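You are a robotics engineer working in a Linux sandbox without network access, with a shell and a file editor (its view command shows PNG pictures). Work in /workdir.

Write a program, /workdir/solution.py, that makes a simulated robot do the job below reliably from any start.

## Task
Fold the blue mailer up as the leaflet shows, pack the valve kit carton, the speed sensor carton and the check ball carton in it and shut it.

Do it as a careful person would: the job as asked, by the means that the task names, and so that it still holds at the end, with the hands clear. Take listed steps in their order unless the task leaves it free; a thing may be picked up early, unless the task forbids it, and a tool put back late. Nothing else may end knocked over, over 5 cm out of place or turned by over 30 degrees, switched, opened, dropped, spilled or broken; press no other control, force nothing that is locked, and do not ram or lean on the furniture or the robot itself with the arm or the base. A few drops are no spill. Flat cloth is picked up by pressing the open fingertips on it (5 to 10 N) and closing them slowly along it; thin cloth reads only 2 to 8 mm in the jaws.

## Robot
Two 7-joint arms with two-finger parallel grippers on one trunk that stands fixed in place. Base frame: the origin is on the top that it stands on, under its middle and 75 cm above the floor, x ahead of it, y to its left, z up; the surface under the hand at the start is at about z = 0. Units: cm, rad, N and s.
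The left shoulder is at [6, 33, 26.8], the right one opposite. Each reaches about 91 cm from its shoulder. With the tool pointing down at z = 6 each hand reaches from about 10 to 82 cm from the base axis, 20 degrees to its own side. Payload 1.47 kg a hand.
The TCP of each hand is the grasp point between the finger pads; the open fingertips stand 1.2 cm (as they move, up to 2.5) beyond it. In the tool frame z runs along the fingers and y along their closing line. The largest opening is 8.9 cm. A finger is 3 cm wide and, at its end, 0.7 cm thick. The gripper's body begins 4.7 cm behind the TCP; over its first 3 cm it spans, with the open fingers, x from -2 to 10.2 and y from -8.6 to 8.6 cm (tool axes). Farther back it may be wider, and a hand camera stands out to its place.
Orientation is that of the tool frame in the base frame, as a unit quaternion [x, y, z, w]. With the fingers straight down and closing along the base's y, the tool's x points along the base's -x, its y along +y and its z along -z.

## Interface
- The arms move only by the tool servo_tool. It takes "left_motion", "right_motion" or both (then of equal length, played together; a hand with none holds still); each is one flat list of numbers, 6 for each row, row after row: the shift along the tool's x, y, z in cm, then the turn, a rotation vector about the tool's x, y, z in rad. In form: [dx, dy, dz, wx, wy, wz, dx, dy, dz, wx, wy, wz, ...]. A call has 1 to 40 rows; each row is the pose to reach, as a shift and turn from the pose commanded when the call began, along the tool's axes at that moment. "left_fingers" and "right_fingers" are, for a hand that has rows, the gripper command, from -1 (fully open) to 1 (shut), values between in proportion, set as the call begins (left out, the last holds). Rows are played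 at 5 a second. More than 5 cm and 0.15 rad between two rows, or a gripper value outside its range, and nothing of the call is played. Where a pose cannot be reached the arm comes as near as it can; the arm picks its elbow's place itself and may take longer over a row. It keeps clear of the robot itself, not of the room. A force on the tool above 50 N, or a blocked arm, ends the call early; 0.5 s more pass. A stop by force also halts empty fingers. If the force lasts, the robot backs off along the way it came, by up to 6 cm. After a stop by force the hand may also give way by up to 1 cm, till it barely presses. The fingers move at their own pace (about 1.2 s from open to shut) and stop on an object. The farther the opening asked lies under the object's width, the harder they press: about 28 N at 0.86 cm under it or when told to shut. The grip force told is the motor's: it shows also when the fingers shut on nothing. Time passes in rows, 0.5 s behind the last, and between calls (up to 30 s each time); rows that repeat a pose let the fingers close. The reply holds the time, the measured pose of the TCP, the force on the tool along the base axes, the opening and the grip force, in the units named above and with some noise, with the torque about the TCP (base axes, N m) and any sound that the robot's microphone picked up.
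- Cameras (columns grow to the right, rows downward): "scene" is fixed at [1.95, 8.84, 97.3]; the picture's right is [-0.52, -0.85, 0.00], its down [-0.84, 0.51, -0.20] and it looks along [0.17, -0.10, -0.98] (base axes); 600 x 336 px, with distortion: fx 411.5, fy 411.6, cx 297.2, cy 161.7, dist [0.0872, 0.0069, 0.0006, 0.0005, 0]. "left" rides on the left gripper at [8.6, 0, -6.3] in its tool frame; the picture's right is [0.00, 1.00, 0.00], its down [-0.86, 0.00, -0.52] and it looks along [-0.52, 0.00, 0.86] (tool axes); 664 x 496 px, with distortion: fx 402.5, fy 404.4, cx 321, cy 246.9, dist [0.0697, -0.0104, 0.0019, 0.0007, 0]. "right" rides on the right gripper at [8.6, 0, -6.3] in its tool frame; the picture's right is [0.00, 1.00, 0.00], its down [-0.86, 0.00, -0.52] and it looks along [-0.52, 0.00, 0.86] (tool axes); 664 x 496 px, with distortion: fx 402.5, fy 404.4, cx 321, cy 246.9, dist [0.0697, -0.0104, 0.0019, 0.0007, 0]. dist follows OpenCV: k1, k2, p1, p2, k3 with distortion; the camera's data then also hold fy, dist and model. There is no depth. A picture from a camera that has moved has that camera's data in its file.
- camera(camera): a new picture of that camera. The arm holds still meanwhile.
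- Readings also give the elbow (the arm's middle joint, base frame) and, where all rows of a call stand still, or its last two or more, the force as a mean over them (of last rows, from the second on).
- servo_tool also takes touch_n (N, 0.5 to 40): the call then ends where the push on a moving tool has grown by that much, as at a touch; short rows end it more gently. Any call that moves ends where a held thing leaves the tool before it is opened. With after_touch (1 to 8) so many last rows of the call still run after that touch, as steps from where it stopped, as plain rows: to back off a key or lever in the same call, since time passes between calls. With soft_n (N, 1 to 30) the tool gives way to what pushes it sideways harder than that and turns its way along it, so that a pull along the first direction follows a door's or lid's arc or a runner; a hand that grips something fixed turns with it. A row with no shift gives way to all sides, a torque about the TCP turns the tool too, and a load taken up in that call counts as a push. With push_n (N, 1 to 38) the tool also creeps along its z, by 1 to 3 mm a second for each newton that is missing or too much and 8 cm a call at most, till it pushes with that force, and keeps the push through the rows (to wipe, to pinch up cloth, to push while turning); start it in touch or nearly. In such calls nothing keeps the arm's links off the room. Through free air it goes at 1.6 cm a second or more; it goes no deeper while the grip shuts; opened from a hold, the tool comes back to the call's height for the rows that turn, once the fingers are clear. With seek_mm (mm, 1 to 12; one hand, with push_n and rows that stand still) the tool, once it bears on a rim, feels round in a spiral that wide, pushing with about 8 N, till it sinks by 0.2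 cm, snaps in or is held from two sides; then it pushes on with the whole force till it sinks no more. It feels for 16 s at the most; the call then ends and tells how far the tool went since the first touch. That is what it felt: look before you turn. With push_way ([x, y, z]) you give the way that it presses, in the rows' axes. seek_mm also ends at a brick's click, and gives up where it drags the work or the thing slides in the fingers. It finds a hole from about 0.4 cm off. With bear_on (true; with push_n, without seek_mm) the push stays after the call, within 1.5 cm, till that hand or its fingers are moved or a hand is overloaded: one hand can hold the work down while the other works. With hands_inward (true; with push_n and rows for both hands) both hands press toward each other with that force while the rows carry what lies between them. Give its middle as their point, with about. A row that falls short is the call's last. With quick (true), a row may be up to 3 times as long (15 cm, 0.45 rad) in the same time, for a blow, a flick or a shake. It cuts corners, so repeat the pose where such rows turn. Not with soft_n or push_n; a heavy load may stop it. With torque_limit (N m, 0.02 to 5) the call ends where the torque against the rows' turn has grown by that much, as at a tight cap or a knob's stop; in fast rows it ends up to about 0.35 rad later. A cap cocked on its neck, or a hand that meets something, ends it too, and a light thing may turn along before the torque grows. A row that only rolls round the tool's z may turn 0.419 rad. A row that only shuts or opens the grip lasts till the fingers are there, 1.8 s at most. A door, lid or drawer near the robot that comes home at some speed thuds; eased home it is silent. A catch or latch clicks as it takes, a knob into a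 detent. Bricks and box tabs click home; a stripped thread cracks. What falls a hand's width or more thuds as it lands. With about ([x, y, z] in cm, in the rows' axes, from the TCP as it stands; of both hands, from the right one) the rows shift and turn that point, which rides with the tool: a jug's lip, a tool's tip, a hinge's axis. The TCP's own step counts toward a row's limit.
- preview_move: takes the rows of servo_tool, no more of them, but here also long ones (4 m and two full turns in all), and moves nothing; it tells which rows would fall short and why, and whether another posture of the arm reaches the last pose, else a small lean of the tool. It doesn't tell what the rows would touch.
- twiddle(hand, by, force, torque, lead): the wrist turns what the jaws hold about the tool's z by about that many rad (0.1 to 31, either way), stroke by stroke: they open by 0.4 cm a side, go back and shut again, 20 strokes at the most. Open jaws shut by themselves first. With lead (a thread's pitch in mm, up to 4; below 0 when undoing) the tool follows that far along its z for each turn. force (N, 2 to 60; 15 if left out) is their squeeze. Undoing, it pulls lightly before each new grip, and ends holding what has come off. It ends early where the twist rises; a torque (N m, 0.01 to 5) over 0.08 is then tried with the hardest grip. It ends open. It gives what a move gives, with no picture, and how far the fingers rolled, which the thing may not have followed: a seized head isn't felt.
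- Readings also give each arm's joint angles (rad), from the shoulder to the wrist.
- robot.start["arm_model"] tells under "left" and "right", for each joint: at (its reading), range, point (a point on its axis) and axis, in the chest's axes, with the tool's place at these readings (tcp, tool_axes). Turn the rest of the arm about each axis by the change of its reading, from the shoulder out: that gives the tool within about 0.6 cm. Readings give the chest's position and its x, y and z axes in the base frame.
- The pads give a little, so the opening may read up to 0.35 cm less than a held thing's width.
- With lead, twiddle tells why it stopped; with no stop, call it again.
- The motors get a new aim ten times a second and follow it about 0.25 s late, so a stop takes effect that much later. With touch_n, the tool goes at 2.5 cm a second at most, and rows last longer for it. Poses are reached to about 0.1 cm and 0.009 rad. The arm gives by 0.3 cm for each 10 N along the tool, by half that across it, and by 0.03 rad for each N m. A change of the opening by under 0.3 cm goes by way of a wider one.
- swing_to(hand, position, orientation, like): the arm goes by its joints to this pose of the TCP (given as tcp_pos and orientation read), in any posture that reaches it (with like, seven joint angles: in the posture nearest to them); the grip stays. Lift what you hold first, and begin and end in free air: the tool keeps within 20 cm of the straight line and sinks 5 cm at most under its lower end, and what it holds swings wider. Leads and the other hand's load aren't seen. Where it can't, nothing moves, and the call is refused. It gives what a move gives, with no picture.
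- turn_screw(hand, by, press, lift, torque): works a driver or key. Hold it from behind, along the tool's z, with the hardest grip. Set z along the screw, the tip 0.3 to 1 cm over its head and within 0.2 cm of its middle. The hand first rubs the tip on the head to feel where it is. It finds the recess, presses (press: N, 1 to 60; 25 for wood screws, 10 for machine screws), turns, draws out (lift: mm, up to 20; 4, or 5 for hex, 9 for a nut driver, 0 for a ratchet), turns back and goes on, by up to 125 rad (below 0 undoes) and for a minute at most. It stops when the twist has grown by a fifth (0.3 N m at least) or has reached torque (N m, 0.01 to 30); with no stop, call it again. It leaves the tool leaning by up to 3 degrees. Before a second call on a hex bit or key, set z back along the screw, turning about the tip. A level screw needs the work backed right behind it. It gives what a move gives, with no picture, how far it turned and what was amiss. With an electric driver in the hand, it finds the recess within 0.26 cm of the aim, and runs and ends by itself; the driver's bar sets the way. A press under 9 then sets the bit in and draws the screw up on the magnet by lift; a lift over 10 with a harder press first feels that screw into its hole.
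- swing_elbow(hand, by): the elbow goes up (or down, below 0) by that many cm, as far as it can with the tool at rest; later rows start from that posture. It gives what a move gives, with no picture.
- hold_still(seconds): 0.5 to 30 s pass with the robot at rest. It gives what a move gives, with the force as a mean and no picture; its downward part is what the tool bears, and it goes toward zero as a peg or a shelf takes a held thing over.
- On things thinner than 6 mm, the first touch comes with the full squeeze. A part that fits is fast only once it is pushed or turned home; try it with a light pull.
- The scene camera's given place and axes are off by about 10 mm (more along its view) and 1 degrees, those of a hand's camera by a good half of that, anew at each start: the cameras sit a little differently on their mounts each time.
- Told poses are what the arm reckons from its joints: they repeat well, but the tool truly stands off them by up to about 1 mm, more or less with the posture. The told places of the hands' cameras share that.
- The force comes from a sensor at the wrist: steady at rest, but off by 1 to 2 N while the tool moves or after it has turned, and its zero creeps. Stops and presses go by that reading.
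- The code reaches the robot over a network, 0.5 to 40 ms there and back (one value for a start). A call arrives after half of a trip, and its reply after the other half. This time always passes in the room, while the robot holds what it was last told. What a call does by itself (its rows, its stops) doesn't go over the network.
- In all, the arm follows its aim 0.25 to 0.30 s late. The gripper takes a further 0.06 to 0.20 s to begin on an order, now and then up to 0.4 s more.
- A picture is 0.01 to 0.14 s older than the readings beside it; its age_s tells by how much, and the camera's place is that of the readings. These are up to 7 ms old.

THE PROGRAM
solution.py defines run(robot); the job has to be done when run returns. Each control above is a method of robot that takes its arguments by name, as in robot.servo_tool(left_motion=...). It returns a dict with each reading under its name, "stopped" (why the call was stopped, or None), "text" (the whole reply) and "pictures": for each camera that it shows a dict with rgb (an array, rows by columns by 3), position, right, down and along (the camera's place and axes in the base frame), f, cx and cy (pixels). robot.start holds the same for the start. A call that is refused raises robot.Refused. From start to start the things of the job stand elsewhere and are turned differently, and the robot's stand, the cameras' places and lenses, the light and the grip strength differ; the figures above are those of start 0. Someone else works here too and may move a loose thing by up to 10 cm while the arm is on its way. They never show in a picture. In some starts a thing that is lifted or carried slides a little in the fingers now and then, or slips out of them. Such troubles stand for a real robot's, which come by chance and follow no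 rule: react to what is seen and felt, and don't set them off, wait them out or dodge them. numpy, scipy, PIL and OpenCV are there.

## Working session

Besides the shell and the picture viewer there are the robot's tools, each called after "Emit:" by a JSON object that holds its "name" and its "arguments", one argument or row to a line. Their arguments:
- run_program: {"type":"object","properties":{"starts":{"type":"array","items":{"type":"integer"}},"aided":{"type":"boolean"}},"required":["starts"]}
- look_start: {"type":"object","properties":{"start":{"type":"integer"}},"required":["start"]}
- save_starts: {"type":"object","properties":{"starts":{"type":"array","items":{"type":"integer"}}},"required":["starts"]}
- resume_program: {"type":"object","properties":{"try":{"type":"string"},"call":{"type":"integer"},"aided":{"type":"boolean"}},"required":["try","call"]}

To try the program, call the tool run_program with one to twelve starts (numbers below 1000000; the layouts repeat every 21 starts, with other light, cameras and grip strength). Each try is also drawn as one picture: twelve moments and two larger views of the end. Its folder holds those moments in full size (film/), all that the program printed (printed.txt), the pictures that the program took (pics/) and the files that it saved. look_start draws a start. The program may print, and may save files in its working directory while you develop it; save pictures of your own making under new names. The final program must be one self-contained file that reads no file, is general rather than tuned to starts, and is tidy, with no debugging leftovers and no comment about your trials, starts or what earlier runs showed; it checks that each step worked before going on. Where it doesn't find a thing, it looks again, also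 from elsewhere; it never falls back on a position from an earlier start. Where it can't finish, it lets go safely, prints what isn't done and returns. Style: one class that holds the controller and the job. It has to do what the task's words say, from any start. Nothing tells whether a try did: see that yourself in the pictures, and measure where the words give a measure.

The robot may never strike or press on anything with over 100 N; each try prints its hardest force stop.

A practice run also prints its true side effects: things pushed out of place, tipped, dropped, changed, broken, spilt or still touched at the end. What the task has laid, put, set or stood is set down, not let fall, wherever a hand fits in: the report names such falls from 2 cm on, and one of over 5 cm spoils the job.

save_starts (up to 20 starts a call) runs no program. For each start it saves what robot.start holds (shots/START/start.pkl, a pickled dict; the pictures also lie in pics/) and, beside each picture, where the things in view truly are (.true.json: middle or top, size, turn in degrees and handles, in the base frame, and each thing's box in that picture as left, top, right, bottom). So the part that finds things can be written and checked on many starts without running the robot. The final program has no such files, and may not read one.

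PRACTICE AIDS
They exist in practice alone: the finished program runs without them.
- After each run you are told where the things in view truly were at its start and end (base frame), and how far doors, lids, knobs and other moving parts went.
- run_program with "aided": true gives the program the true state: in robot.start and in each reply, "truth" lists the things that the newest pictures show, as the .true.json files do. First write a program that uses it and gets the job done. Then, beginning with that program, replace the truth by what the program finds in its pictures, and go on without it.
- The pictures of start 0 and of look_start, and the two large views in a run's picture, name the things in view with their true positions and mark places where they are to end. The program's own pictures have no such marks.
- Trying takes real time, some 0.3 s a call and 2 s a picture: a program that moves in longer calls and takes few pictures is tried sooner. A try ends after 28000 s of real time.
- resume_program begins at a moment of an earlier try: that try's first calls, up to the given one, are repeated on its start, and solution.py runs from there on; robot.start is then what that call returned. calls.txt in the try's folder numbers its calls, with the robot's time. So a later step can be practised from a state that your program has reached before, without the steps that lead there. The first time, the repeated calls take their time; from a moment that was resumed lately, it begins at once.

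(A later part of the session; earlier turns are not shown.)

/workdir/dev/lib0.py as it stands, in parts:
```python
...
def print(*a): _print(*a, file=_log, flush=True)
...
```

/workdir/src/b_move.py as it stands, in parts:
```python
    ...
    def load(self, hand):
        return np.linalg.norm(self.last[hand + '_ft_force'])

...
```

```bash
cd /workdir && cat src/d_cartons.py
```

```text
    # ---------------------------------------------------------------- cartons

    @staticmethod
    def corners(carton):
        half = np.array([(1, 1), (1, -1), (-1, -1), (-1, 1)]) * carton['size'][:2] / 2
        return carton['place'] + half @ turn(0, 0, carton['yaw'])[:2, :2].T

    def room(self, points, without):
        """How far these points stay from every loose carton but one."""
        room = 99.
        for name, carton in self.cartons.items():
            if name != without and name not in self.packed:
                offsets = (points[:, :2] - carton['place']) @ turn(0, 0, carton['yaw'])[:2, :2]
                room = min(room, np.linalg.norm(np.maximum(abs(offsets) - carton['size'][:2] / 2, 0), axis=1).min())
        return room

    @staticmethod
    def grasp_pose(place, camera, lean, width, height=0.):
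        """The pose that holds a carton low down by its sides, with the gripper leaning to its camera's side."""
        axes = tool(camera, lean, camera)
        return vec(*place, height + .2 + 1.5 * abs(polar(lean)[1])) - axes @ fingertip(width), axes

    def awkwardness(self, hand, name, place, camera, lean, width):
        """What speaks against a grasp: the arm's reach, the robot's own parts, the leaflet and other cartons."""
        point, axes = self.grasp_pose(place, camera, lean, width)
        wrist = (point - 28 * axes[:, 2])[:2] - SHOULDER[hand]
        cost = 2 * max(0, 23 - np.linalg.norm(wrist)) + .3 * max(0, abs(wrap(camera - bearing(*wrist))) - 150)
        spread = min(width + 2.6, WIDE) / 2
        # Balls round the fingers, knuckles, camera and wrist: x, y and z in the tool frame, and radius.
        parts = np.array([(0, spread + .6, 1, 1.6), (0, -spread - .6, 1, 1.6),
                          (0, spread + 1.2, -5, 3.4), (0, -spread - 1.2, -5, 3.4),
                          (7.5, 0, -7, 3.3), (0, 0, -14, 5.5), (0, 0, -22, 5.5), (0, 0, -30, 6)])
        centres, radii = point + parts[:, :3] @ axes.T, parts[:, 3]
        for post, radius in (((0, 0), 5.5), ((4, 0), 4), (SHOULDER['left'], 7.5), (SHOULDER['right'], 7.5)):
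            cost += 2 * max(0, (radii + radius - np.linalg.norm(centres[:, :2] - post, axis=1)).max())
        cost += 3 * max(0, (centres[:, 0] + radii - LEAFLET - centres[:, 2] / 2).max())
        cost += 2.5 * sum(np.linalg.norm(place - where) < 1.5 and abs(wrap(camera - way)) < 20 and abs(lean - tilt) < 10
                          for where, way, tilt in self.failed_grasps)
        fingers = np.concatenate([centres[:2] + k * axes[:, 0] for k in (-1.3, 0, 1.3)])
        return cost + 3 * max(0, 1.2 - self.room(fingers, name))

    def packing_grasp(self, name, carton):
        """Cost, hand, camera bearing, lean and width of the best grasp with which a carton can go into the tray."""
        hand = 'left' if carton['place'][1] > 0 else 'right'
        width = carton['size'][1]
        return min((self.awkwardness(hand, name, carton['place'], camera, 8, width), hand, camera, 8, width)
                   for camera in (carton['yaw'], carton['yaw'] + 180))

    def any_grasp(self, name, carton):
        """The same for the best grasp of all."""
        hand = 'left' if carton['place'][1] > 0 else 'right'
        options = []
        for quarter, lean in itertools.product(range(4), (0, 8, 16, 24, 30, -12, -24)):
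            camera, width = carton['yaw'] + 90 * quarter, carton['size'][1 - quarter % 2]
            cost = self.awkwardness(hand, name, carton['place'], camera, lean, width)
            options.append((cost + abs(lean) / 20 + 1.5 * (quarter % 2), hand, camera, lean, width))
        return min(options)

    def parking_place(self, name, hand, camera, lean, width):
        """Place and camera bearing for setting a held carton down beside the work, handy for packing."""
        held = self.cartons[name]
        card = self.place(self.state, RIM_PANEL, RIM_POINT)[:, :2]
        options = []
        places = itertools.product(np.arange(27, 35, 1.5), np.arange(32, 38.1, 1.5))
        for (x, y), bearing_there in itertools.product(places, range(0, 360, 30)):
            there = dict(held, place=vec(x, y * SIDE[hand]), yaw=held['yaw'] + bearing_there - camera)
            corners = self.corners(there)
            if abs(corners[:, 1]).min() < WORK_WIDTH + .3 or corners[:, 0].max() > LEAFLET - 1.5:
                continue
            rim = np.concatenate([corners, (corners + np.roll(corners, 1, 0)) / 2, [there['place']]])
            cost = (self.awkwardness(hand, name, there['place'], bearing_there, lean, width)
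                    + self.packing_grasp(name, there)[0] + 2 * max(0, 3.4 - self.room(rim, name))
                    + 3 * max(0, 4 - cKDTree(card).query(rim)[0].min()) - .04 * x)
            options.append((cost, bearing_there, there))
        return min(options, key=lambda option: option[0])[1:]

    def stand_by(self, hand):
        self.travel(hand, (vec(30, 30 * SIDE[hand], 26), SIDEWAYS[hand]))

    def find_carton(self, name):
        """Look for a carton that is not where it was: first above the hands, then all over the table."""
        for hand in sorted(SIDE, key=lambda hand: self.aim[hand][0][2]):
            point, axes = self.aim[hand]
            self.go(hand, (vec(*point[:2], max(point[2], 28)), axes), step=3)
            if name in self.note_cartons([self.picture(hand)]):
                return
        for x, y, z, camera in SURVEY:
            self.travel_both({hand: (vec(x, y * s, max(z, 28)), tool(camera * s)) for hand, s in SIDE.items()})
            if name in self.note_cartons([self.picture(hand) for hand in SIDE]):
                return
        raise RuntimeError(f'the {name} carton is not to be found')

    def pick(self, name, choose):
        """Grip a carton on the table with the grasp that choose gives. Returns that grasp, or None."""
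        before = self.cartons[name]
        _, hand, camera, lean, width = choose(name, before)
        if self.aim[OTHER[hand]][0][1] * SIDE[OTHER[hand]] < 26:
            self.stand_by(OTHER[hand])
        opening = min(width + 2.6, WIDE)
        self.travel(hand, self.grasp_pose(before['place'], camera, lean, width, 11), gap=opening)
        self.unwind(hand)
        if name not in self.note_cartons([self.picture(hand)]):
            point, axes = self.aim[hand]
            self.go(hand, (point + vec(*polar(camera), 1) * 4, axes))
            if name not in self.note_cartons([self.picture(hand)]):
                self.failed_grasps.append((before['place'], camera, lean))
                self.find_carton(name)
                return None
        carton = self.cartons[name]
        twist = wrap(2 * (carton['yaw'] - before['yaw'])) / 2
        shift = np.linalg.norm(carton['place'] - before['place'])
        if shift > 1.5 or abs(twist) > 12 or any(carton['size'] != before['size']):
            return None
        camera += twist
        self.go(hand, self.grasp_pose(carton['place'], camera, lean, width, 3.2), step=2.5)
        if not self.go(hand, self.grasp_pose(carton['place'], camera, lean, width, .05), step=.5, touch_n=5):
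            self.grip(hand, width - .6, 5)
            if abs(self.gap(hand) - width) < .4:
                return hand, camera, lean, width
        self.failed_grasps.append((carton['place'], camera, lean))
        self.grip(hand, opening)
        self.lift(hand, 10)
        return None

    def transport(self, hand, width, poses, lowest=-.3):
        """Carry a carton through poses and set it down, the fingertips sinking no farther than lowest.
        If the way is blocked, it is set down there. Returns whether it arrived."""
        try:
            arrived = not self.go(hand, *poses, step=2.5, holding=True)
        except RuntimeError:
            arrived = False
        if self.gap(hand) > width - .35:
            self.lift(hand, lowest - self.tip_height(hand), step=.3, touch_n=2.5, holding=True)
        arrived = arrived and self.gap(hand) > width - .35
        self.grip(hand, min(width + .6, WIDE), 3)
        self.lift(hand, 2.5)
        return arrived

    def park(self, name):
        """Move a carton to the side, clear of the work."""
        for _ in range(GRASPS):
            grasp = self.pick(name, self.any_grasp)
            if grasp:
                hand, camera, lean, width = grasp
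                bearing_there, there = self.parking_place(name, *grasp)
                raised = self.moved(hand, (0, 0, CARRY_HEIGHT))
                above, low = (self.grasp_pose(there['place'], bearing_there, lean, width, z) for z in (CARRY_HEIGHT, 1))
                arrived = self.transport(hand, width, [raised, *self.arc(hand, raised, above), low])
                self.lift(hand, 9, step=3)
                if arrived:
                    self.cartons[name] = there
                    self.note_cartons([self.picture(hand)])
                    return
                self.find_carton(name)
        raise RuntimeError(f'the {name} carton could not be moved')

    def in_the_way(self):
        """The cartons that lie where the mailer is to be worked on, those farthest forward first."""
        names = [name for name, carton in self.cartons.items() if abs(self.corners(carton)[:, 1]).min() < WORK_WIDTH
                 or abs(carton['place'][1]) < WORK_WIDTH]
        return sorted(names, key=lambda name: -self.cartons[name]['place'][0])

    def shift_tray(self, hand, y):
        """Slide the finished tray sideways by the wall on the hand's side."""
        s = SIDE[hand]
        self.stand_by(OTHER[hand])
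        self.travel(hand, self.at((-2, 24 * s, 19), FORWARD))
        self.look(hand, (-2, 9 * s, 14), FORWARD)
        self.take_side_wall(hand, 4.3)
        self.slide(hand, 25, y)
        self.let_go(hand)
        self.trace(hand, [(-2, 26 * s, 19)], FORWARD, step=3)

    def fetch(self, name):
        """Park a carton that has come to lie close by the tray, which is slid out of the way meanwhile."""
        hand = 'left' if self.cartons[name]['place'][1] > 0 else 'right'
        self.shift_tray(hand, -14 * SIDE[hand])
        self.find_carton(name)
        self.park(name)
        self.shift_tray(hand, 0)

    def nudge(self, hand, u, start, end):
        """Push the side of a carton in the tray from one v to another with the shut fingers."""
        way = np.sign(end - start)
        start, end = np.clip((start - 1.9 * way, end - 1.3 * way), -7.3, 7.3)
        axes = turn(2.5 * max(start, end, key=abs), 0, 0) @ PACKING
        self.trace(hand, [(u, start, 9), (u, start, 4.5)], axes)
        if not self.trace(hand, [(u, start, .9)], axes, step=.5, touch_n=5):
            self.trace(hand, [(u, end, .9)], axes, step=.5, touch_n=5)
        self.go(hand, self.moved(hand, (0, -.4 * way, .3)), self.moved(hand, (0, -.4 * way, 8)), step=3)

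    def arrange(self, hand, name, v):
        """Bring a carton in the tray to v, out of the way of the wings. Returns whether it is in the tray."""
        for tries_left in (2, 1, 0):
            self.trace(hand, [(-2, 0, 13)], PACKING, step=3, gap=0)
            view = self.picture(hand)
            self.locate([view], {})
            points = self.spot_in_tray(view, name)
            if len(points) < 500:
                return False
            low, high = points[:, 1].min(), points[:, 1].max()
            room = max(0, WING_ROOM - (high - low) / 2)
            shift = np.clip(v, -room, room) - (low + high) / 2
            if abs(shift) < .5 or not tries_left:
                return True
            side = low if shift > 0 else high
            self.nudge(hand, np.clip(points[:, 0].mean(), -2, 1.5), side, side + shift)

    def pack(self, name, v):
        """Set a carton in the tray with its middle at v. The gripper fits only near the tray's middle,
        so a carton that goes to a side is pushed the rest of the way."""
        for _ in range(GRASPS):
            if abs(self.cartons[name]['place'][1]) < 26:
                self.fetch(name)
            elif self.packing_grasp(name, self.cartons[name])[0] > 4:
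                self.park(name)
            grasp = self.pick(name, self.packing_grasp)
            if not grasp:
                continue
            hand, _, _, width = grasp
            s, first = SIDE[hand], np.clip(v, -2.5, 2.5)
            raised = self.moved(hand, (0, 0, CARRY_HEIGHT))
            way = self.arc(hand, raised, self.at((1.5, 22 * s, 3), tool(180), width))
            way += [self.at(point, PACKING, width)
                    for point in ((.4, 15 * s, 2.8), (.4, 13.5 * s, 7.9), (.4, first, 7.9), (.4, first, 4.5))]
            # Between the other two cartons there is room only for the fingers' thin ends.
            self.transport(hand, width, [raised, *way], 1.45 if len(self.packed) == 2 else -.3)
            self.lift(hand, max(0, 11 - self.tip_height(hand)), step=3)
            place = self.aim[hand][0][:2]
            if s * place[1] > 20:
                self.find_carton(name)
                continue
            packed = self.arrange(hand, name, v)
            self.go(hand, self.at((-2, 14 * s, 14), PACKING), self.at((1.5, 22 * s, 17), tool(180)), step=3)
            if packed:
                self.packed.append(name)
                return
            self.cartons[name]['place'] = vec(place[0], 14 * s)
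        raise RuntimeError(f'the {name} carton could not be packed')
```

```bash
cd /workdir && dev/g 089 109 280 345 135
```

```text
* 280 cartons check [ 33.06 -33.68] 29 m0.03 e0.1 z0.8 speed [ 28.62 -31.64] 36 m0.02 e0.0 z0.9
 281 pick:805 r [ 3.47 -31.78 3.98] F [-0 -0 -0] g 6.37 
 282 pick:806 r [ 3.46 -31.74 1.83] F [-1 -0 1] g 6.4 STOP7 TOUCH
 283 grip:245 r [ 3.49 -31.73 1.83] F [-0 0 0] g 6.4 
 284 lift:253 r [ 3.51 -31.69 11.79] F [ 0 0 -0] g 6.37 
 285 travel:275 r [ 3.61 -31.88 12.12] F [-0 -0 -0] g 8.9 J[-0.1 -0.7 0 2.9 0.1 1 0.8] 
* 286 cartons speed [ 28.55 -31.6 ] 36 m0.01 e0.1 z0.9
 287 pick:805 r [ 3.41 -31.89 4.34] F [-0 0 -0] g 8.9 
 288 pick:806 r [ 3.54 -31.9 1.19] F [-0 -0 0] g 8.9 
 289 grip:245 r [ 3.48 -31.82 0.45] F [ 0 -0 0] g 6.59 
 290 transport:819 r [ 1.8 -38.14 1.36] F [ 0 -0 -0] g 6.59 
 291 lift:253 r [ 1.86 -38.16 0.45] F [-0 0 0] g 6.59 STOP5 TOUCH
 292 grip:245 r [ 1.88 -38.15 0.62] F [-0 0 0] g 7.23 
 293 lift:253 r [ 1.85 -38.14 3.1 ] F [-0 -0 -0] g 7.2 
 294 lift:253 r [ 1.92 -38.08 12.16] F [-0 -0 -0] g 7.23 
* 295 cartons speed [ 26.95 -38.05] 119 m0.02 e0.1 z0.9
 296 travel:275 r [ 1.82 -38.17 11.8 ] F [-0 -0 0] g 6.43 J[-0.3 -0.7 0 2.9 0.1 1.1 0.7] 
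* 297 cartons check [ 33 -33.65] 31 m0.02 e0.1 z0.8 speed [ 26.99 -38.01] 120 m0.02 e0.0 z0.9
 298 pick:805 r [ 1.82 -38.19 3.95] F [-0 0 -0] g 6.43 
 299 pick:806 r [ 1.84 -38.24 0.89] F [-0 -0 -0] g 6.43 
 300 grip:245 r [ 1.81 -38.18 0.47] F [0 0 0] g 3.81 
 301 transport:819 r [ 1.15 -19.7 2.85] F [ 1 0 -1] g 3.84 
 302 transport:819 r [ 0.69 -1.89 6.13] F [ -2 -11 35] g 3.84 ERR 1.7/2 J[ 1.04 -0.13 -0.01 2.69 -0.21 0.49 -1.93] 
 303 lift:253 r [ 0.68 -1.78 5.76] F [ 0 -0 0] g 3.84 STOP1 the force on the tool passed its limit at 50 N (the readings are from after
 304 grip:245 r [ 0.61 -1.84 5.83] F [ 0 -0 -0] g 4.45 
 305 lift:253 r [ 0.64 -1.85 8.34] F [ 0 -0 -0] g 4.45 
 306 lift:253 r [ 0.62 -1.87 11.03] F [ 0 -0 0] g 4.45 
 307 trace:305 r [-1.94 0.07 12.96] F [ 0 -0 0] g 0.0 
* 308 locate OK [42 0] [25.48 10.67 0.19] err [0.19 2.59] front 88/88, back 85/86?, lid 0/0?, flap 5/4?, Lfe 90/90?, Lbe 90?, Louter 90
 309 pack:924 r [ 1.51 -22 17.01] F [-0 -0 -0] g 0.0 
 310 travel:275 l [ 4.71 19.23 23.64] F [ 1 1 -2] g 0.0 J[ 0 -0.8 0.1 2.6 0.1 1.4 1.6] 
 311 travel:275 r [ -1.94 -23.98 18.97] F [0 0 0] g 0.0 J[ 1 -0.8 -0.1 2.8 -0.2 1.1 -2.1] 
 312 look:586 r [-1.97 -8.98 13.94] F [ 0 -0 -0] g 0.0 J[ 1.1 -0.2 0.1 2.5 -0.1 0.8 -1.9] 
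* 313 locate OK [51 0] [25.45 10.67 0.12] err [ 0.05 -0.06] front 88/88, back 85/86?, lid 0/0?, flap 5/4?, Lfe 90?, Lbe 90?, Louter 90?
 314 take_side_wall:1306 r [ 0.07 -9.04 8.98] F [ 0 0 -0] g 4.0 
 315 take_side_wall:1307 r [ 0.03 -8.98 4.29] F [-0 -0 0] g 4.0 
 316 grip:245 r [ 0.04 -8.98 4.18] F [-0 -0 0] g 0.96 
 317 slide:337 r [-0.42 -5.64 4.17] F [ 0 -1 0] g 0.96 
 318 grip:245 r [ 0.04 -8.98 4.19] F [-0 -0 0] g 2.94 
 319 let_go:1164 r [ 0.02 -9.04 13.19] F [-0 -0 0] g 2.94 
 320 trace:305 r [ -1.95 -25.98 18.99] F [-0 0 0] g 2.94 
 321 find_carton:774 r [ -1.99 -25.98 25.6 ] F [-0 -0 0] g 2.94 
* 322 cartons check [ 33.11 -33.15] 25 m0.05 e0.1 z0.8 speed [23.81 -1.15] 4 m0.04 e0.1 z0.9
 323 travel:275 r [ -1.17 -15.14 11.6 ] F [-0 -1 1] g 6.37 J[ 0.4 -0.3 0.7 2.5 0.2 0.8 0.8] 
* 324 cartons speed [23.78 -1.12] 4 m0.02 e0.0 z0.9
 325 pick:805 r [ -0.79 -14.91 4.31] F [ 1 -3 11] g 6.37 ERR 0.7/2 J[ 0.31 -0.04 0.76 2.63 0.02 0.52 0.99] 
 326 pick:806 r [ -0.63 -14.66 4.37] F [0 0 4] g 6.37 STOP3 TOUCH
 327 grip:245 r [ -0.63 -14.65 4.38] F [0 0 4] g 6.37 ERR 0.0/3 J[ 0.31 -0.04 0.76 2.63 0 0.49 1.01] 
 328 lift:253 r [ -1.06 -15 14.2 ] F [1 0 0] g 6.37 ERR 0.6/2 J[ 0.4 -0.36 0.66 2.54 0.26 0.87 0.81] 
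 329 travel:275 r [ -1.11 -14.96 11.6 ] F [0 1 0] g 6.37 ERR 0.1/2 J[ 0.85 -0.24 0.22 2.58 0.05 0.76 -2.17] J[ 0.8 -0.2 0.2 2.6 0 0.8 -
* 330 cartons speed [23.87 -1.11] 4 m0.02 e0.1 z0.9
 331 pick:805 r [ -0.85 -14.87 3.73] F [ 0 1 -0] g 6.37 ERR 0.3/2 J[ 0.83 -0.01 0.24 2.64 -0.03 0.48 -2.11] 
 332 pick:806 r [ -0.88 -14.99 1.03] F [-0 -0 2] g 6.37 STOP7 TOUCH
 333 grip:245 r [ -0.87 -14.97 1.04] F [-0 -0 1] g 6.37 ERR 0.0/2 J[ 0.82 0.07 0.23 2.65 -0.09 0.39 -2.06] 
 334 lift:253 r [ -1.19 -15.14 11.1 ] F [0 0 0] g 6.37 ERR 0.4/2 J[ 0.83 -0.23 0.24 2.59 0.05 0.74 -2.17] 
 335 travel:275 r [ -1.16 -15.07 11.83] F [-0 -1 1] g 6.37 ERR 0.1/2 J[ 0.32 -0.45 0.87 2.67 0.22 0.66 0.94] J[ 0.3 -0.5 0.9 2.7 0.2 0.
* 336 cartons speed [23.76 -1.09] 5 m0.02 e0.0 z0.9
 337 pick:805 r [ -1.09 -14.94 4.08] F [ 0 -0 1] g 6.37 ERR 0.2/2 J[-0.06 -0.19 1.24 2.73 -0.1 0.35 1.21] 
 338 pick:806 r [ -0.92 -14.83 1.27] F [ 0 -0 0] g 6.37 STOP7 TOUCH
 339 grip:245 r [ -1 -14.91 1.27] F [-0 -0 0] g 6.37 ERR 0.1/2 J[-0.66 -0.17 1.83 2.73 -0.17 0.24 1.28] 
 340 lift:253 r [ -1.26 -15.12 11.28] F [-0 -0 0] g 6.37 ERR 0.3/2 J[ 0.35 -0.43 0.85 2.69 0.19 0.63 0.96] 
 341 travel:275 r [ -1.11 -15.04 11.93] F [ 0 -0 -0] g 6.37 ERR 0.0/2 J[ 0.78 -0.14 0.19 2.45 0.22 0.94 -2.37] J[ 0.8 -0.1 0.2 2.5 0.2 
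* 342 cartons speed [23.9 -1.13] 4 m0.03 e0.1 z0.9
 343 pick:805 r [ -0.67 -14.94 4.13] F [0 0 0] g 6.37 ERR 0.3/2 J[ 0.78 0.05 0.2 2.51 0.22 0.69 -2.4 ] 
 344 pick:806 r [ -0.91 -15.07 0.97] F [ 0 -0 1] g 6.37 ERR 0.1/2 J[ 0.78 0.14 0.21 2.53 0.22 0.58 -2.41] 
 345 grip:245 r [ -1.03 -15.01 0.56] F [ 0 -0 -0] g 3.81 ERR 0.1/2 J[ 0.78 0.14 0.21 2.53 0.22 0.57 -2.41] 
```

```bash
cd /workdir && dev/g 089 109 370 402 190; dev/g 089 109 438 452 330
```

```text
 370 lift:253 r [ 0.84 -2.49 0.85] F [-0 -0 -0] g 3.81 STOP15 TOUCH was asked; the commanded pose now lies on the row's line, as far along a
 371 grip:245 r [ 0.84 -2.49 0.97] F [0 0 0] g 4.45 ERR 0.1/2 J[ 0.08 0.07 0.91 2.7 -0.57 0.35 -1.61] 
 372 lift:253 r [ 0.73 -2.51 3.42] F [-0 0 -0] g 4.45 
 373 lift:253 r [ 0.5 -2.6 11.06] F [ 0 0 -0] g 4.45 ERR 0.4/2 J[ 0.36 -0.39 0.74 2.67 0.18 0.68 -2.19] 
 374 trace:305 r [-1.93 -0.01 12.91] F [0 0 0] g 0.0 ERR 0.1/2 J[ 0.39 -0.4 0.78 2.59 0.19 0.76 -2.12] 
* 375 locate OK [113 10] [25.04 0.39 -0.61] err [ 0.04 -0.01] front 88/88, back 85/86?, lid 1/-0?, flap 5/4?, Lfe 90?, Lbe 90?, Louter 90/90, Lstrip 82/83, Linner 98/96?, Rfe 90/89?, Rbe 90?
 376 trace:305 r [1.04 1.1 4.58] F [-0 -0 0] g 0.0 
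 377 trace:305 r [1.2 1.22 1.33] F [ 0 -0 2] g 0.0 STOP8 TOUCH
 378 nudge:880 r [0.97 1.41 9.3 ] F [ 0 -0 -0] g 0.0 ERR 0.3/2 J[ 0.1 -0.13 1.03 2.48 -0.1 0.71 -1.92] 
 379 trace:305 r [-2.08 0.12 12.95] F [ 0 0 -0] g 0.0 ERR 0.2/2 J[ 0.32 -0.41 0.85 2.58 0.23 0.77 -2.13] 
* 380 locate OK [112 10] [25.02 0.42 -0.6 ] err [0.02 0.02] front 88/88, back 85/86?, lid 1/-0?, flap 5/4?, Lfe 90/90?, Lbe 90?, Louter 90, Lstrip 82/83, Linner 98/96?, Rfe 90/89?, Rbe 90?, 
 381 trace:305 r [1.06 1.17 4.51] F [ 0 -0 -0] g 0.0 ERR 0.2/2 J[ 0.05 0.11 1.05 2.5 -0.48 0.61 -1.62] 
 382 trace:305 r [1.2 1.22 1.32] F [-0 -1 1] g 0.0 STOP8 TOUCH
 383 nudge:880 r [0.87 1.47 9.31] F [ 0 0 -0] g 0.0 ERR 0.4/2 J[ 0.04 -0.14 1.09 2.48 -0.07 0.7 -1.94] 
 384 trace:305 r [-2.03 -0.05 12.86] F [ 0 -0 -0] g 0.0 ERR 0.2/2 J[ 0.3 -0.43 0.88 2.58 0.25 0.77 -2.15] 
* 385 locate OK [114 10] [24.98 0.44 -0.59] err [-0.02 -0.01] front 88/88, back 86/86?, lid 1/-0?, flap 5/4?, Lfe 90/90?, Lbe 90?, Louter 90, Lstrip 82/83, Linner 98/96?, Rfe 90/89?, Rbe 90?
 386 pack:924 r [ 1.07 -22.19 16.59] F [ 1 -0 -0] g 0.0 ERR 0.7/2 J[ 0.32 -0.95 0.17 2.87 0.16 1.18 -2.75] 
===== 12 pack the check ball carton call 386 t 789.7 19:51:04
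 387 travel:275 r [ 7.39 -30.34 13.01] F [ 1 -1 0] g 6.02 ERR 0.1/2 J[-0.82 -1.16 0.85 2.88 0.93 1.29 0.71] J[-0.8 -1.2 0.8 2.9 0.9 1.3 0.7] 
 388 travel:275 r [ 8.61 -33.41 11.79] F [-0 -0 0] g 6.02 ERR 0.1/2 J[-1.01 -1.19 0.94 2.89 1.05 1.29 1.86] J[-1 -1.2 0.9 2.9 1.1 1.3 1.9] 
* 389 cartons check [ 33.25 -33.18] 25 m0.02 e0.1 z0.8
 390 pick:805 r [ 8.82 -33.28 3.98] F [ 1 -0 -0] g 6.02 ERR 0.3/2 J[-0.59 -0.5 0.74 3.01 0.89 0.51 2.05] 
 391 pick:806 r [ 8.79 -33.49 0.81] F [0 0 0] g 6.02 ERR 0.2/2 J[-0.58 -0.27 0.77 3 0.98 0.28 1.96] 
 392 grip:245 r [ 8.81 -33.44 0.45] F [-0 0 0] g 3.39 ERR 0.1/2 J[-0.58 -0.27 0.77 3 0.97 0.28 1.96] 
 393 transport:819 r [ 4.12 -24.44 2.97] F [-0 -0 -0] g 3.39 ERR 0.1/2 J[ 0.32 -0.48 0.07 3.09 0.13 0.46 -1.28] 
 394 transport:819 r [0.98 0.3 4.92] F [ 0 1 -0] g 3.39 ERR 0.7/2 J[ 0.78 -0.02 0.3 2.61 -0.3 0.48 -1.77] 
 395 lift:253 r [0.97 0.3 2.57] F [-0 -0 1] g 3.39 STOP10 TOUCH was asked; the commanded pose now lies on the row's line, as far along a
 396 grip:245 r [0.96 0.3 2.61] F [ 0 -0 0] g 4.0 ERR 0.0/2 J[ 0.77 0.06 0.29 2.61 -0.41 0.41 -1.68] 
 397 lift:253 r [0.93 0.26 5.06] F [-1 -0 0] g 4.0 ERR 0.1/2 J[ 0.77 -0.03 0.31 2.61 -0.29 0.49 -1.77] 
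 398 lift:253 r [ 0.68 0.15 11.02] F [ 0 0 -0] g 4.0 ERR 0.3/2 J[ 0.81 -0.2 0.3 2.57 -0.14 0.68 -1.9 ] 
 399 trace:305 r [-1.97 -0.03 12.98] F [-0 -0 0] g 0.0 ERR 0.1/2 J[ 0.85 -0.29 0.33 2.58 -0.09 0.75 -1.89] 
* 400 locate OK [113 11] [25.01 0.44 -0.56] err [0.01 0.01] front 88/88, back 85/86?, lid 1/-0?, flap 5/4?, Lfe 90/90?, Lbe 90?, Louter 90/90, Lstrip 82/83, Linner 98/96?, Rfe 90/89?, Rbe 90
 401 pack:924 r [ 1.16 -22.12 16.65] F [-0 -1 -0] g 0.0 ERR 0.6/2 J[ 0.72 -0.95 -0.18 2.87 -0.16 1.18 -2.45] 
===== 13 fold the wings and the flap call 401 t 831.2 19:51:46
 402 travel_both:279 l [ 0.09 19.98 18.06] F [ 1 1 -2] g 0.0 J[ 0.2 -0.9 0.4 2.8 0.3 1.3 1.9] 
 402 travel_both:279 r [ 0.21 -20.13 17.89] F [-0 -1 0] g 0.0 ERR 0.0/2 J[-0.3 -1.24 0.7 2.78 0.68 1.49 1.09] J[-0.3 -1.2 0.7 2.8 0.7 1.5 1.1] 
 438 trace:305 l [10.35 -0.07 20.76] F [ 0 -0 0] g 4.61 
 439 fold_wing:1360 r [ 5.01 -5.47 10.97] F [-1 -0 0] g 0.77 ERR 0.1/2 J[-0.27 -0.37 0.63 2.96 1.76 1.12 0.56] 
 440 trace:305 l [ 3.62 -0.15 16.19] F [ 0 -0 5] g 4.67 
 ~ ([25.3, -0.2, 0.2], -94.0) Rwing 172, flap 97, lid 3, Lwing 95, back 89
 442 grip:245 r [ 5 -5.84 11.14] F [-1 -1 -1] g 6.02 ERR 0.1/2 J[-0.27 -0.37 0.63 2.96 1.76 1.12 0.55] 
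 443 leave_wing:1372 r [ 2.96 -17.16 11.45] F [-0 -0 -0] g 5.95 ERR 7.7/54 J[-0.48 -0.65 0.33 3.08 1.21 1.3 0.65] right hand out of reach, approached as far as the arm can: row 9 (row 9: the arm would meet the robot's body; short by 0.9 cm and 0.105 rad)
 444 look:586 r [ -0.16 -26.04 14.01] F [-0 -1 -0] g 5.95 ERR 8.4/54 J[-0.78 -0.68 0.02 3.01 0.71 1.53 0.56] J[-0.8 -0.7 0 3 0.7 1.5 0.6] 
* 445 locate OK [77 7] [25.46 0.11 -4.58] err [0.13 0.37] front 91/90, back 90/89?, lid 6/8?, flap 101/98, Lfe 90?, Lbe 90?, Lwing 96/95?, Louter 90?, Lstrip 82/83?, Linner 98/96?, Rfe 90?, Rbe 90/90?, Rwing 96/96?, Router 90, Rstrip 82/89?, Rinner 98/90?
===== 14 shut the lid call 445 t 912.9 19:53:46
 446 shut_lid:1437 r [ -0.12 -18.83 25.96] F [-0 -1 -1] g 5.95 ERR 12.4/54 J[-0.51 -0.99 -0.17 3.01 0.89 1.78 0.96] 
 447 trace:305 r [ -0.06 -14.24 26.11] F [-0 -1 -0] g 5.95 ERR 18.2/54 J[-0.41 -1.14 -0.01 3.08 1.11 1.73 1.08] right hand out of reach, approached as far as the arm can: row 3 (row 3: the arm would meet the robot's body; short by 0.8 cm and 0.0 rad)
 448 lift:253 r [ -0.03 -12.96 25.21] F [-0 0 -0] g 5.95 ERR 1.6/54 J[-0.66 -1.19 0.26 3.1 1.27 1.94 1 ] 
!!!!! RuntimeError('there is nothing to hold down') 
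 449 grip:245 l [ 3.48 -0.49 16.26] F [-0 -1 3] g 5.63 
 450 lift:253 l [ 3.49 -0.34 25.7 ] F [ 0 -0 0] g 5.6 
 451 grip:245 r [ -0.04 -13.17 25.29] F [-0 0 -0] g 6.94 
 452 lift:253 r [ -0.07 -13.17 27.31] F [-0 0 -0] g 6.94 
end 924.9 19:53:58
```

```bash
cd /workdir && python3 - <<'E'
import json,glob
for f in sorted(glob.glob('runs/089_start109/t*.json')):
    n=int(f[-8:-5])
    if not 225<n<325: continue
    d=json.load(open(f)); t=d['truth'] or []
    print(n,[(x['name'][:11],x['centre'],x.get('yaw')) for x in t if x['name'] in('blue mailer',) or 'carton' in x['name']], [ (x['name'][12:],x['centre']) for x in t if x['name'].endswith(('right outer wall','front wall'))])
E
dev/g 089 109 255 280 135
```

```text
242 [('blue mailer', [25.0, 0.1, 0.2], -90.0), ('valve kit c', [24.6, 45.2, 0.9], 72.0)] [('front wall', [19.5, 0.1, 3.3]), ('right outer wall', [25.0, -9.3, 3.3])]
247 [('blue mailer', [25.0, 0.1, 0.2], -90.0), ('valve kit c', [24.6, 45.2, 0.9], 72.0)] [('right outer wall', [25.0, -9.3, 3.3])]
258 [('blue mailer', [25.0, 0.0, 0.2], -90.0), ('valve kit c', [25.4, 2.5, 1.2], 180.0)] [('front wall', [19.5, 0.0, 3.3]), ('right outer wall', [25.0, -9.3, 3.3])]
264 [('blue mailer', [25.0, 0.1, 0.2], -90.0), ('valve kit c', [25.5, 5.1, 1.2], -180.0)] [('front wall', [19.5, 0.1, 3.3]), ('right outer wall', [25.0, -9.3, 3.3])]
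269 [('blue mailer', [25.0, 0.1, 0.2], -90.0), ('valve kit c', [25.5, 5.1, 1.2], -180.0), ('speed senso', [27.0, -38.0, 0.9], 120.0), ('check ball ', [33.0, -33.7, 0.8], 30.0)] [('right outer wall', [25.0, -9.3, 3.3])]
278 [('blue mailer', [25.0, 0.1, 0.2], -90.0), ('valve kit c', [25.5, 5.1, 1.2], -180.0), ('speed senso', [28.6, -31.6, 0.9], -144.0), ('check ball ', [33.0, -33.7, 0.8], 30.0)] [('right outer wall', [25.0, -9.3, 3.3])]
280 [('blue mailer', [25.0, 0.1, 0.2], -90.0), ('valve kit c', [25.5, 5.1, 1.2], -180.0), ('speed senso', [28.6, -31.6, 0.9], -144.0), ('check ball ', [33.0, -33.7, 0.8], 30.0)] [('right outer wall', [25.0, -9.3, 3.3])]
286 [('blue mailer', [25.0, 0.1, 0.2], -90.0), ('valve kit c', [25.5, 5.1, 1.2], -180.0), ('speed senso', [28.6, -31.6, 0.9], -144.0), ('check ball ', [33.0, -33.7, 0.8], 30.0)] [('right outer wall', [25.0, -9.3, 3.3])]
295 [('blue mailer', [25.0, 0.1, 0.2], -90.0), ('valve kit c', [25.5, 5.1, 1.2], -180.0), ('speed senso', [27.0, -38.0, 0.9], -60.0), ('check ball ', [33.0, -33.7, 0.8], 30.0)] [('right outer wall', [25.0, -9.3, 3.3])]
297 [('blue mailer', [25.0, 0.1, 0.2], -90.0), ('valve kit c', [25.5, 5.1, 1.2], -180.0), ('speed senso', [27.0, -38.0, 0.9], -60.0), ('check ball ', [33.0, -33.7, 0.8], 30.0)] [('right outer wall', [25.0, -9.3, 3.3])]
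308 [('blue mailer', [25.4, 10.8, 0.2], -90.0), ('valve kit c', [25.7, 14.5, 1.2], -179.0), ('speed senso', [23.8, -1.1, 0.9], -176.0)] [('right outer wall', [25.4, 1.4, 3.3]), ('front wall', [19.8, 10.7, 3.3])]
313 [('blue mailer', [25.4, 10.8, 0.2], -90.0), ('valve kit c', [25.7, 14.5, 1.2], -179.0), ('speed senso', [23.8, -1.1, 0.9], -176.0)] [('right outer wall', [25.4, 1.4, 3.3]), ('front wall', [19.8, 10.7, 3.3])]
322 [('blue mailer', [24.9, 14.1, 0.2], -90.0), ('valve kit c', [25.3, 17.8, 1.2], -179.0), ('speed senso', [23.8, -1.1, 0.9], -176.0), ('check ball ', [33.2, -33.2, 0.8], 26.0)] []
324 [('blue mailer', [24.9, 14.1, 0.2], -90.0), ('valve kit c', [25.3, 17.8, 1.2], -179.0), ('speed senso', [23.8, -1.1, 0.9], -176.0)] [('right outer wall', [24.9, 4.7, 3.3]), ('front wall', [19.4, 14.0, 3.3])]
 255 lift:253 l [0.32 2.5 3.42] F [-0 -0 -0] g 4.22 
 256 lift:253 l [ 0.4 2.41 11.06] F [ 0 -0 0] g 4.22 
 257 trace:305 l [-1.96 -0.05 13.07] F [ 0 -0 0] g 0.0 
* 258 locate OK [112 7] [25.07 0.04 0.05] err [0.07 0.01] front 88/88, back 86/86?, lid -0/0?, flap 5/4?, Lfe 90/90?, Lbe 90?, Louter 9
 259 trace:305 l [ 0.8 -1.14 4.53] F [-0 -0 0] g 0.0 
 260 trace:305 l [ 0.77 -1.1 0.9 ] F [0 0 0] g 0.0 
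 261 trace:305 l [0.77 2.04 0.95] F [-0 -0 0] g 0.0 
 262 nudge:880 l [0.77 1.71 8.91] F [-0 -0 -0] g 0.0 
 263 trace:305 l [-2.01 0.01 13.06] F [ 0 0 -0] g 0.0 
* 264 locate OK [114 6] [25.11 0.13 0.07] err [0.12 0.06] front 88/88, back 86/86?, lid 0/0?, flap 5/4?, Lfe 90/90?, Lbe 90?, Louter 90
 265 pack:924 l [ 1.52 22.04 17.06] F [ 0 -0 -0] g 0.0 
===== 11 pack the speed sensor carton call 265 t 558.0 19:47:26
 266 travel:275 l [ 4.86 29.4 23.37] F [ 1 1 -2] g 0.0 J[ 0.1 -0.8 0.1 2.6 0 1.4 1.4] 
 267 travel:275 l [ 5.04 29.79 23.67] F [ 1 1 -2] g 0.0 J[ 0 -0.8 0.1 2.6 0.1 1.4 1.6] 
 268 travel:275 r [ 1.74 -38.27 11.88] F [-0 -0 -0] g 6.43 J[-0.2 -0.8 -0.2 2.9 -0 1.1 0.7] 
* 269 cartons check [ 33.03 -33.65] 30 m0.02 e0.1 z0.8 speed [ 26.99 -38.02] 120 m0.02 e0.0 z0.9
 270 pick:805 r [ 1.92 -38.11 4.12] F [-0 -1 0] g 6.43 
 271 pick:806 r [ 1.91 -38.1 0.93] F [ 0 0 -0] g 6.43 
 272 grip:245 r [ 1.89 -38.05 0.52] F [ 0 0 -0] g 3.81 
 273 transport:819 r [ 3.22 -30.3 3 ] F [-0 0 -0] g 3.2 STOP22 the held thing left the tool
 274 grip:245 r [ 3.21 -30.31 3.1 ] F [-0 0 -0] g 4.42 
 275 lift:253 r [ 3.18 -30.27 5.64] F [-0 0 -0] g 4.42 
 276 lift:253 r [ 3.21 -30.32 10.96] F [ 0 0 -0] g 4.42 
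 277 find_carton:774 r [ 3.25 -30.21 25.68] F [-0 0 -0] g 4.42 
* 278 cartons check [ 32.93 -33.61] 30 m0.05 e0.1 z0.8 speed [ 28.55 -31.6 ] 36 m0.03 e0.0 z0.9
 279 travel:275 r [ 3.45 -31.71 11.87] F [ 0 -0 -0] g 6.4 J[ 0.3 -0.7 -0.2 2.9 -0.2 1.1 -0.4] 
* 280 cartons check [ 33.06 -33.68] 29 m0.03 e0.1 z0.8 speed [ 28.62 -31.64] 36 m0.02 e0.0 z0.9
```

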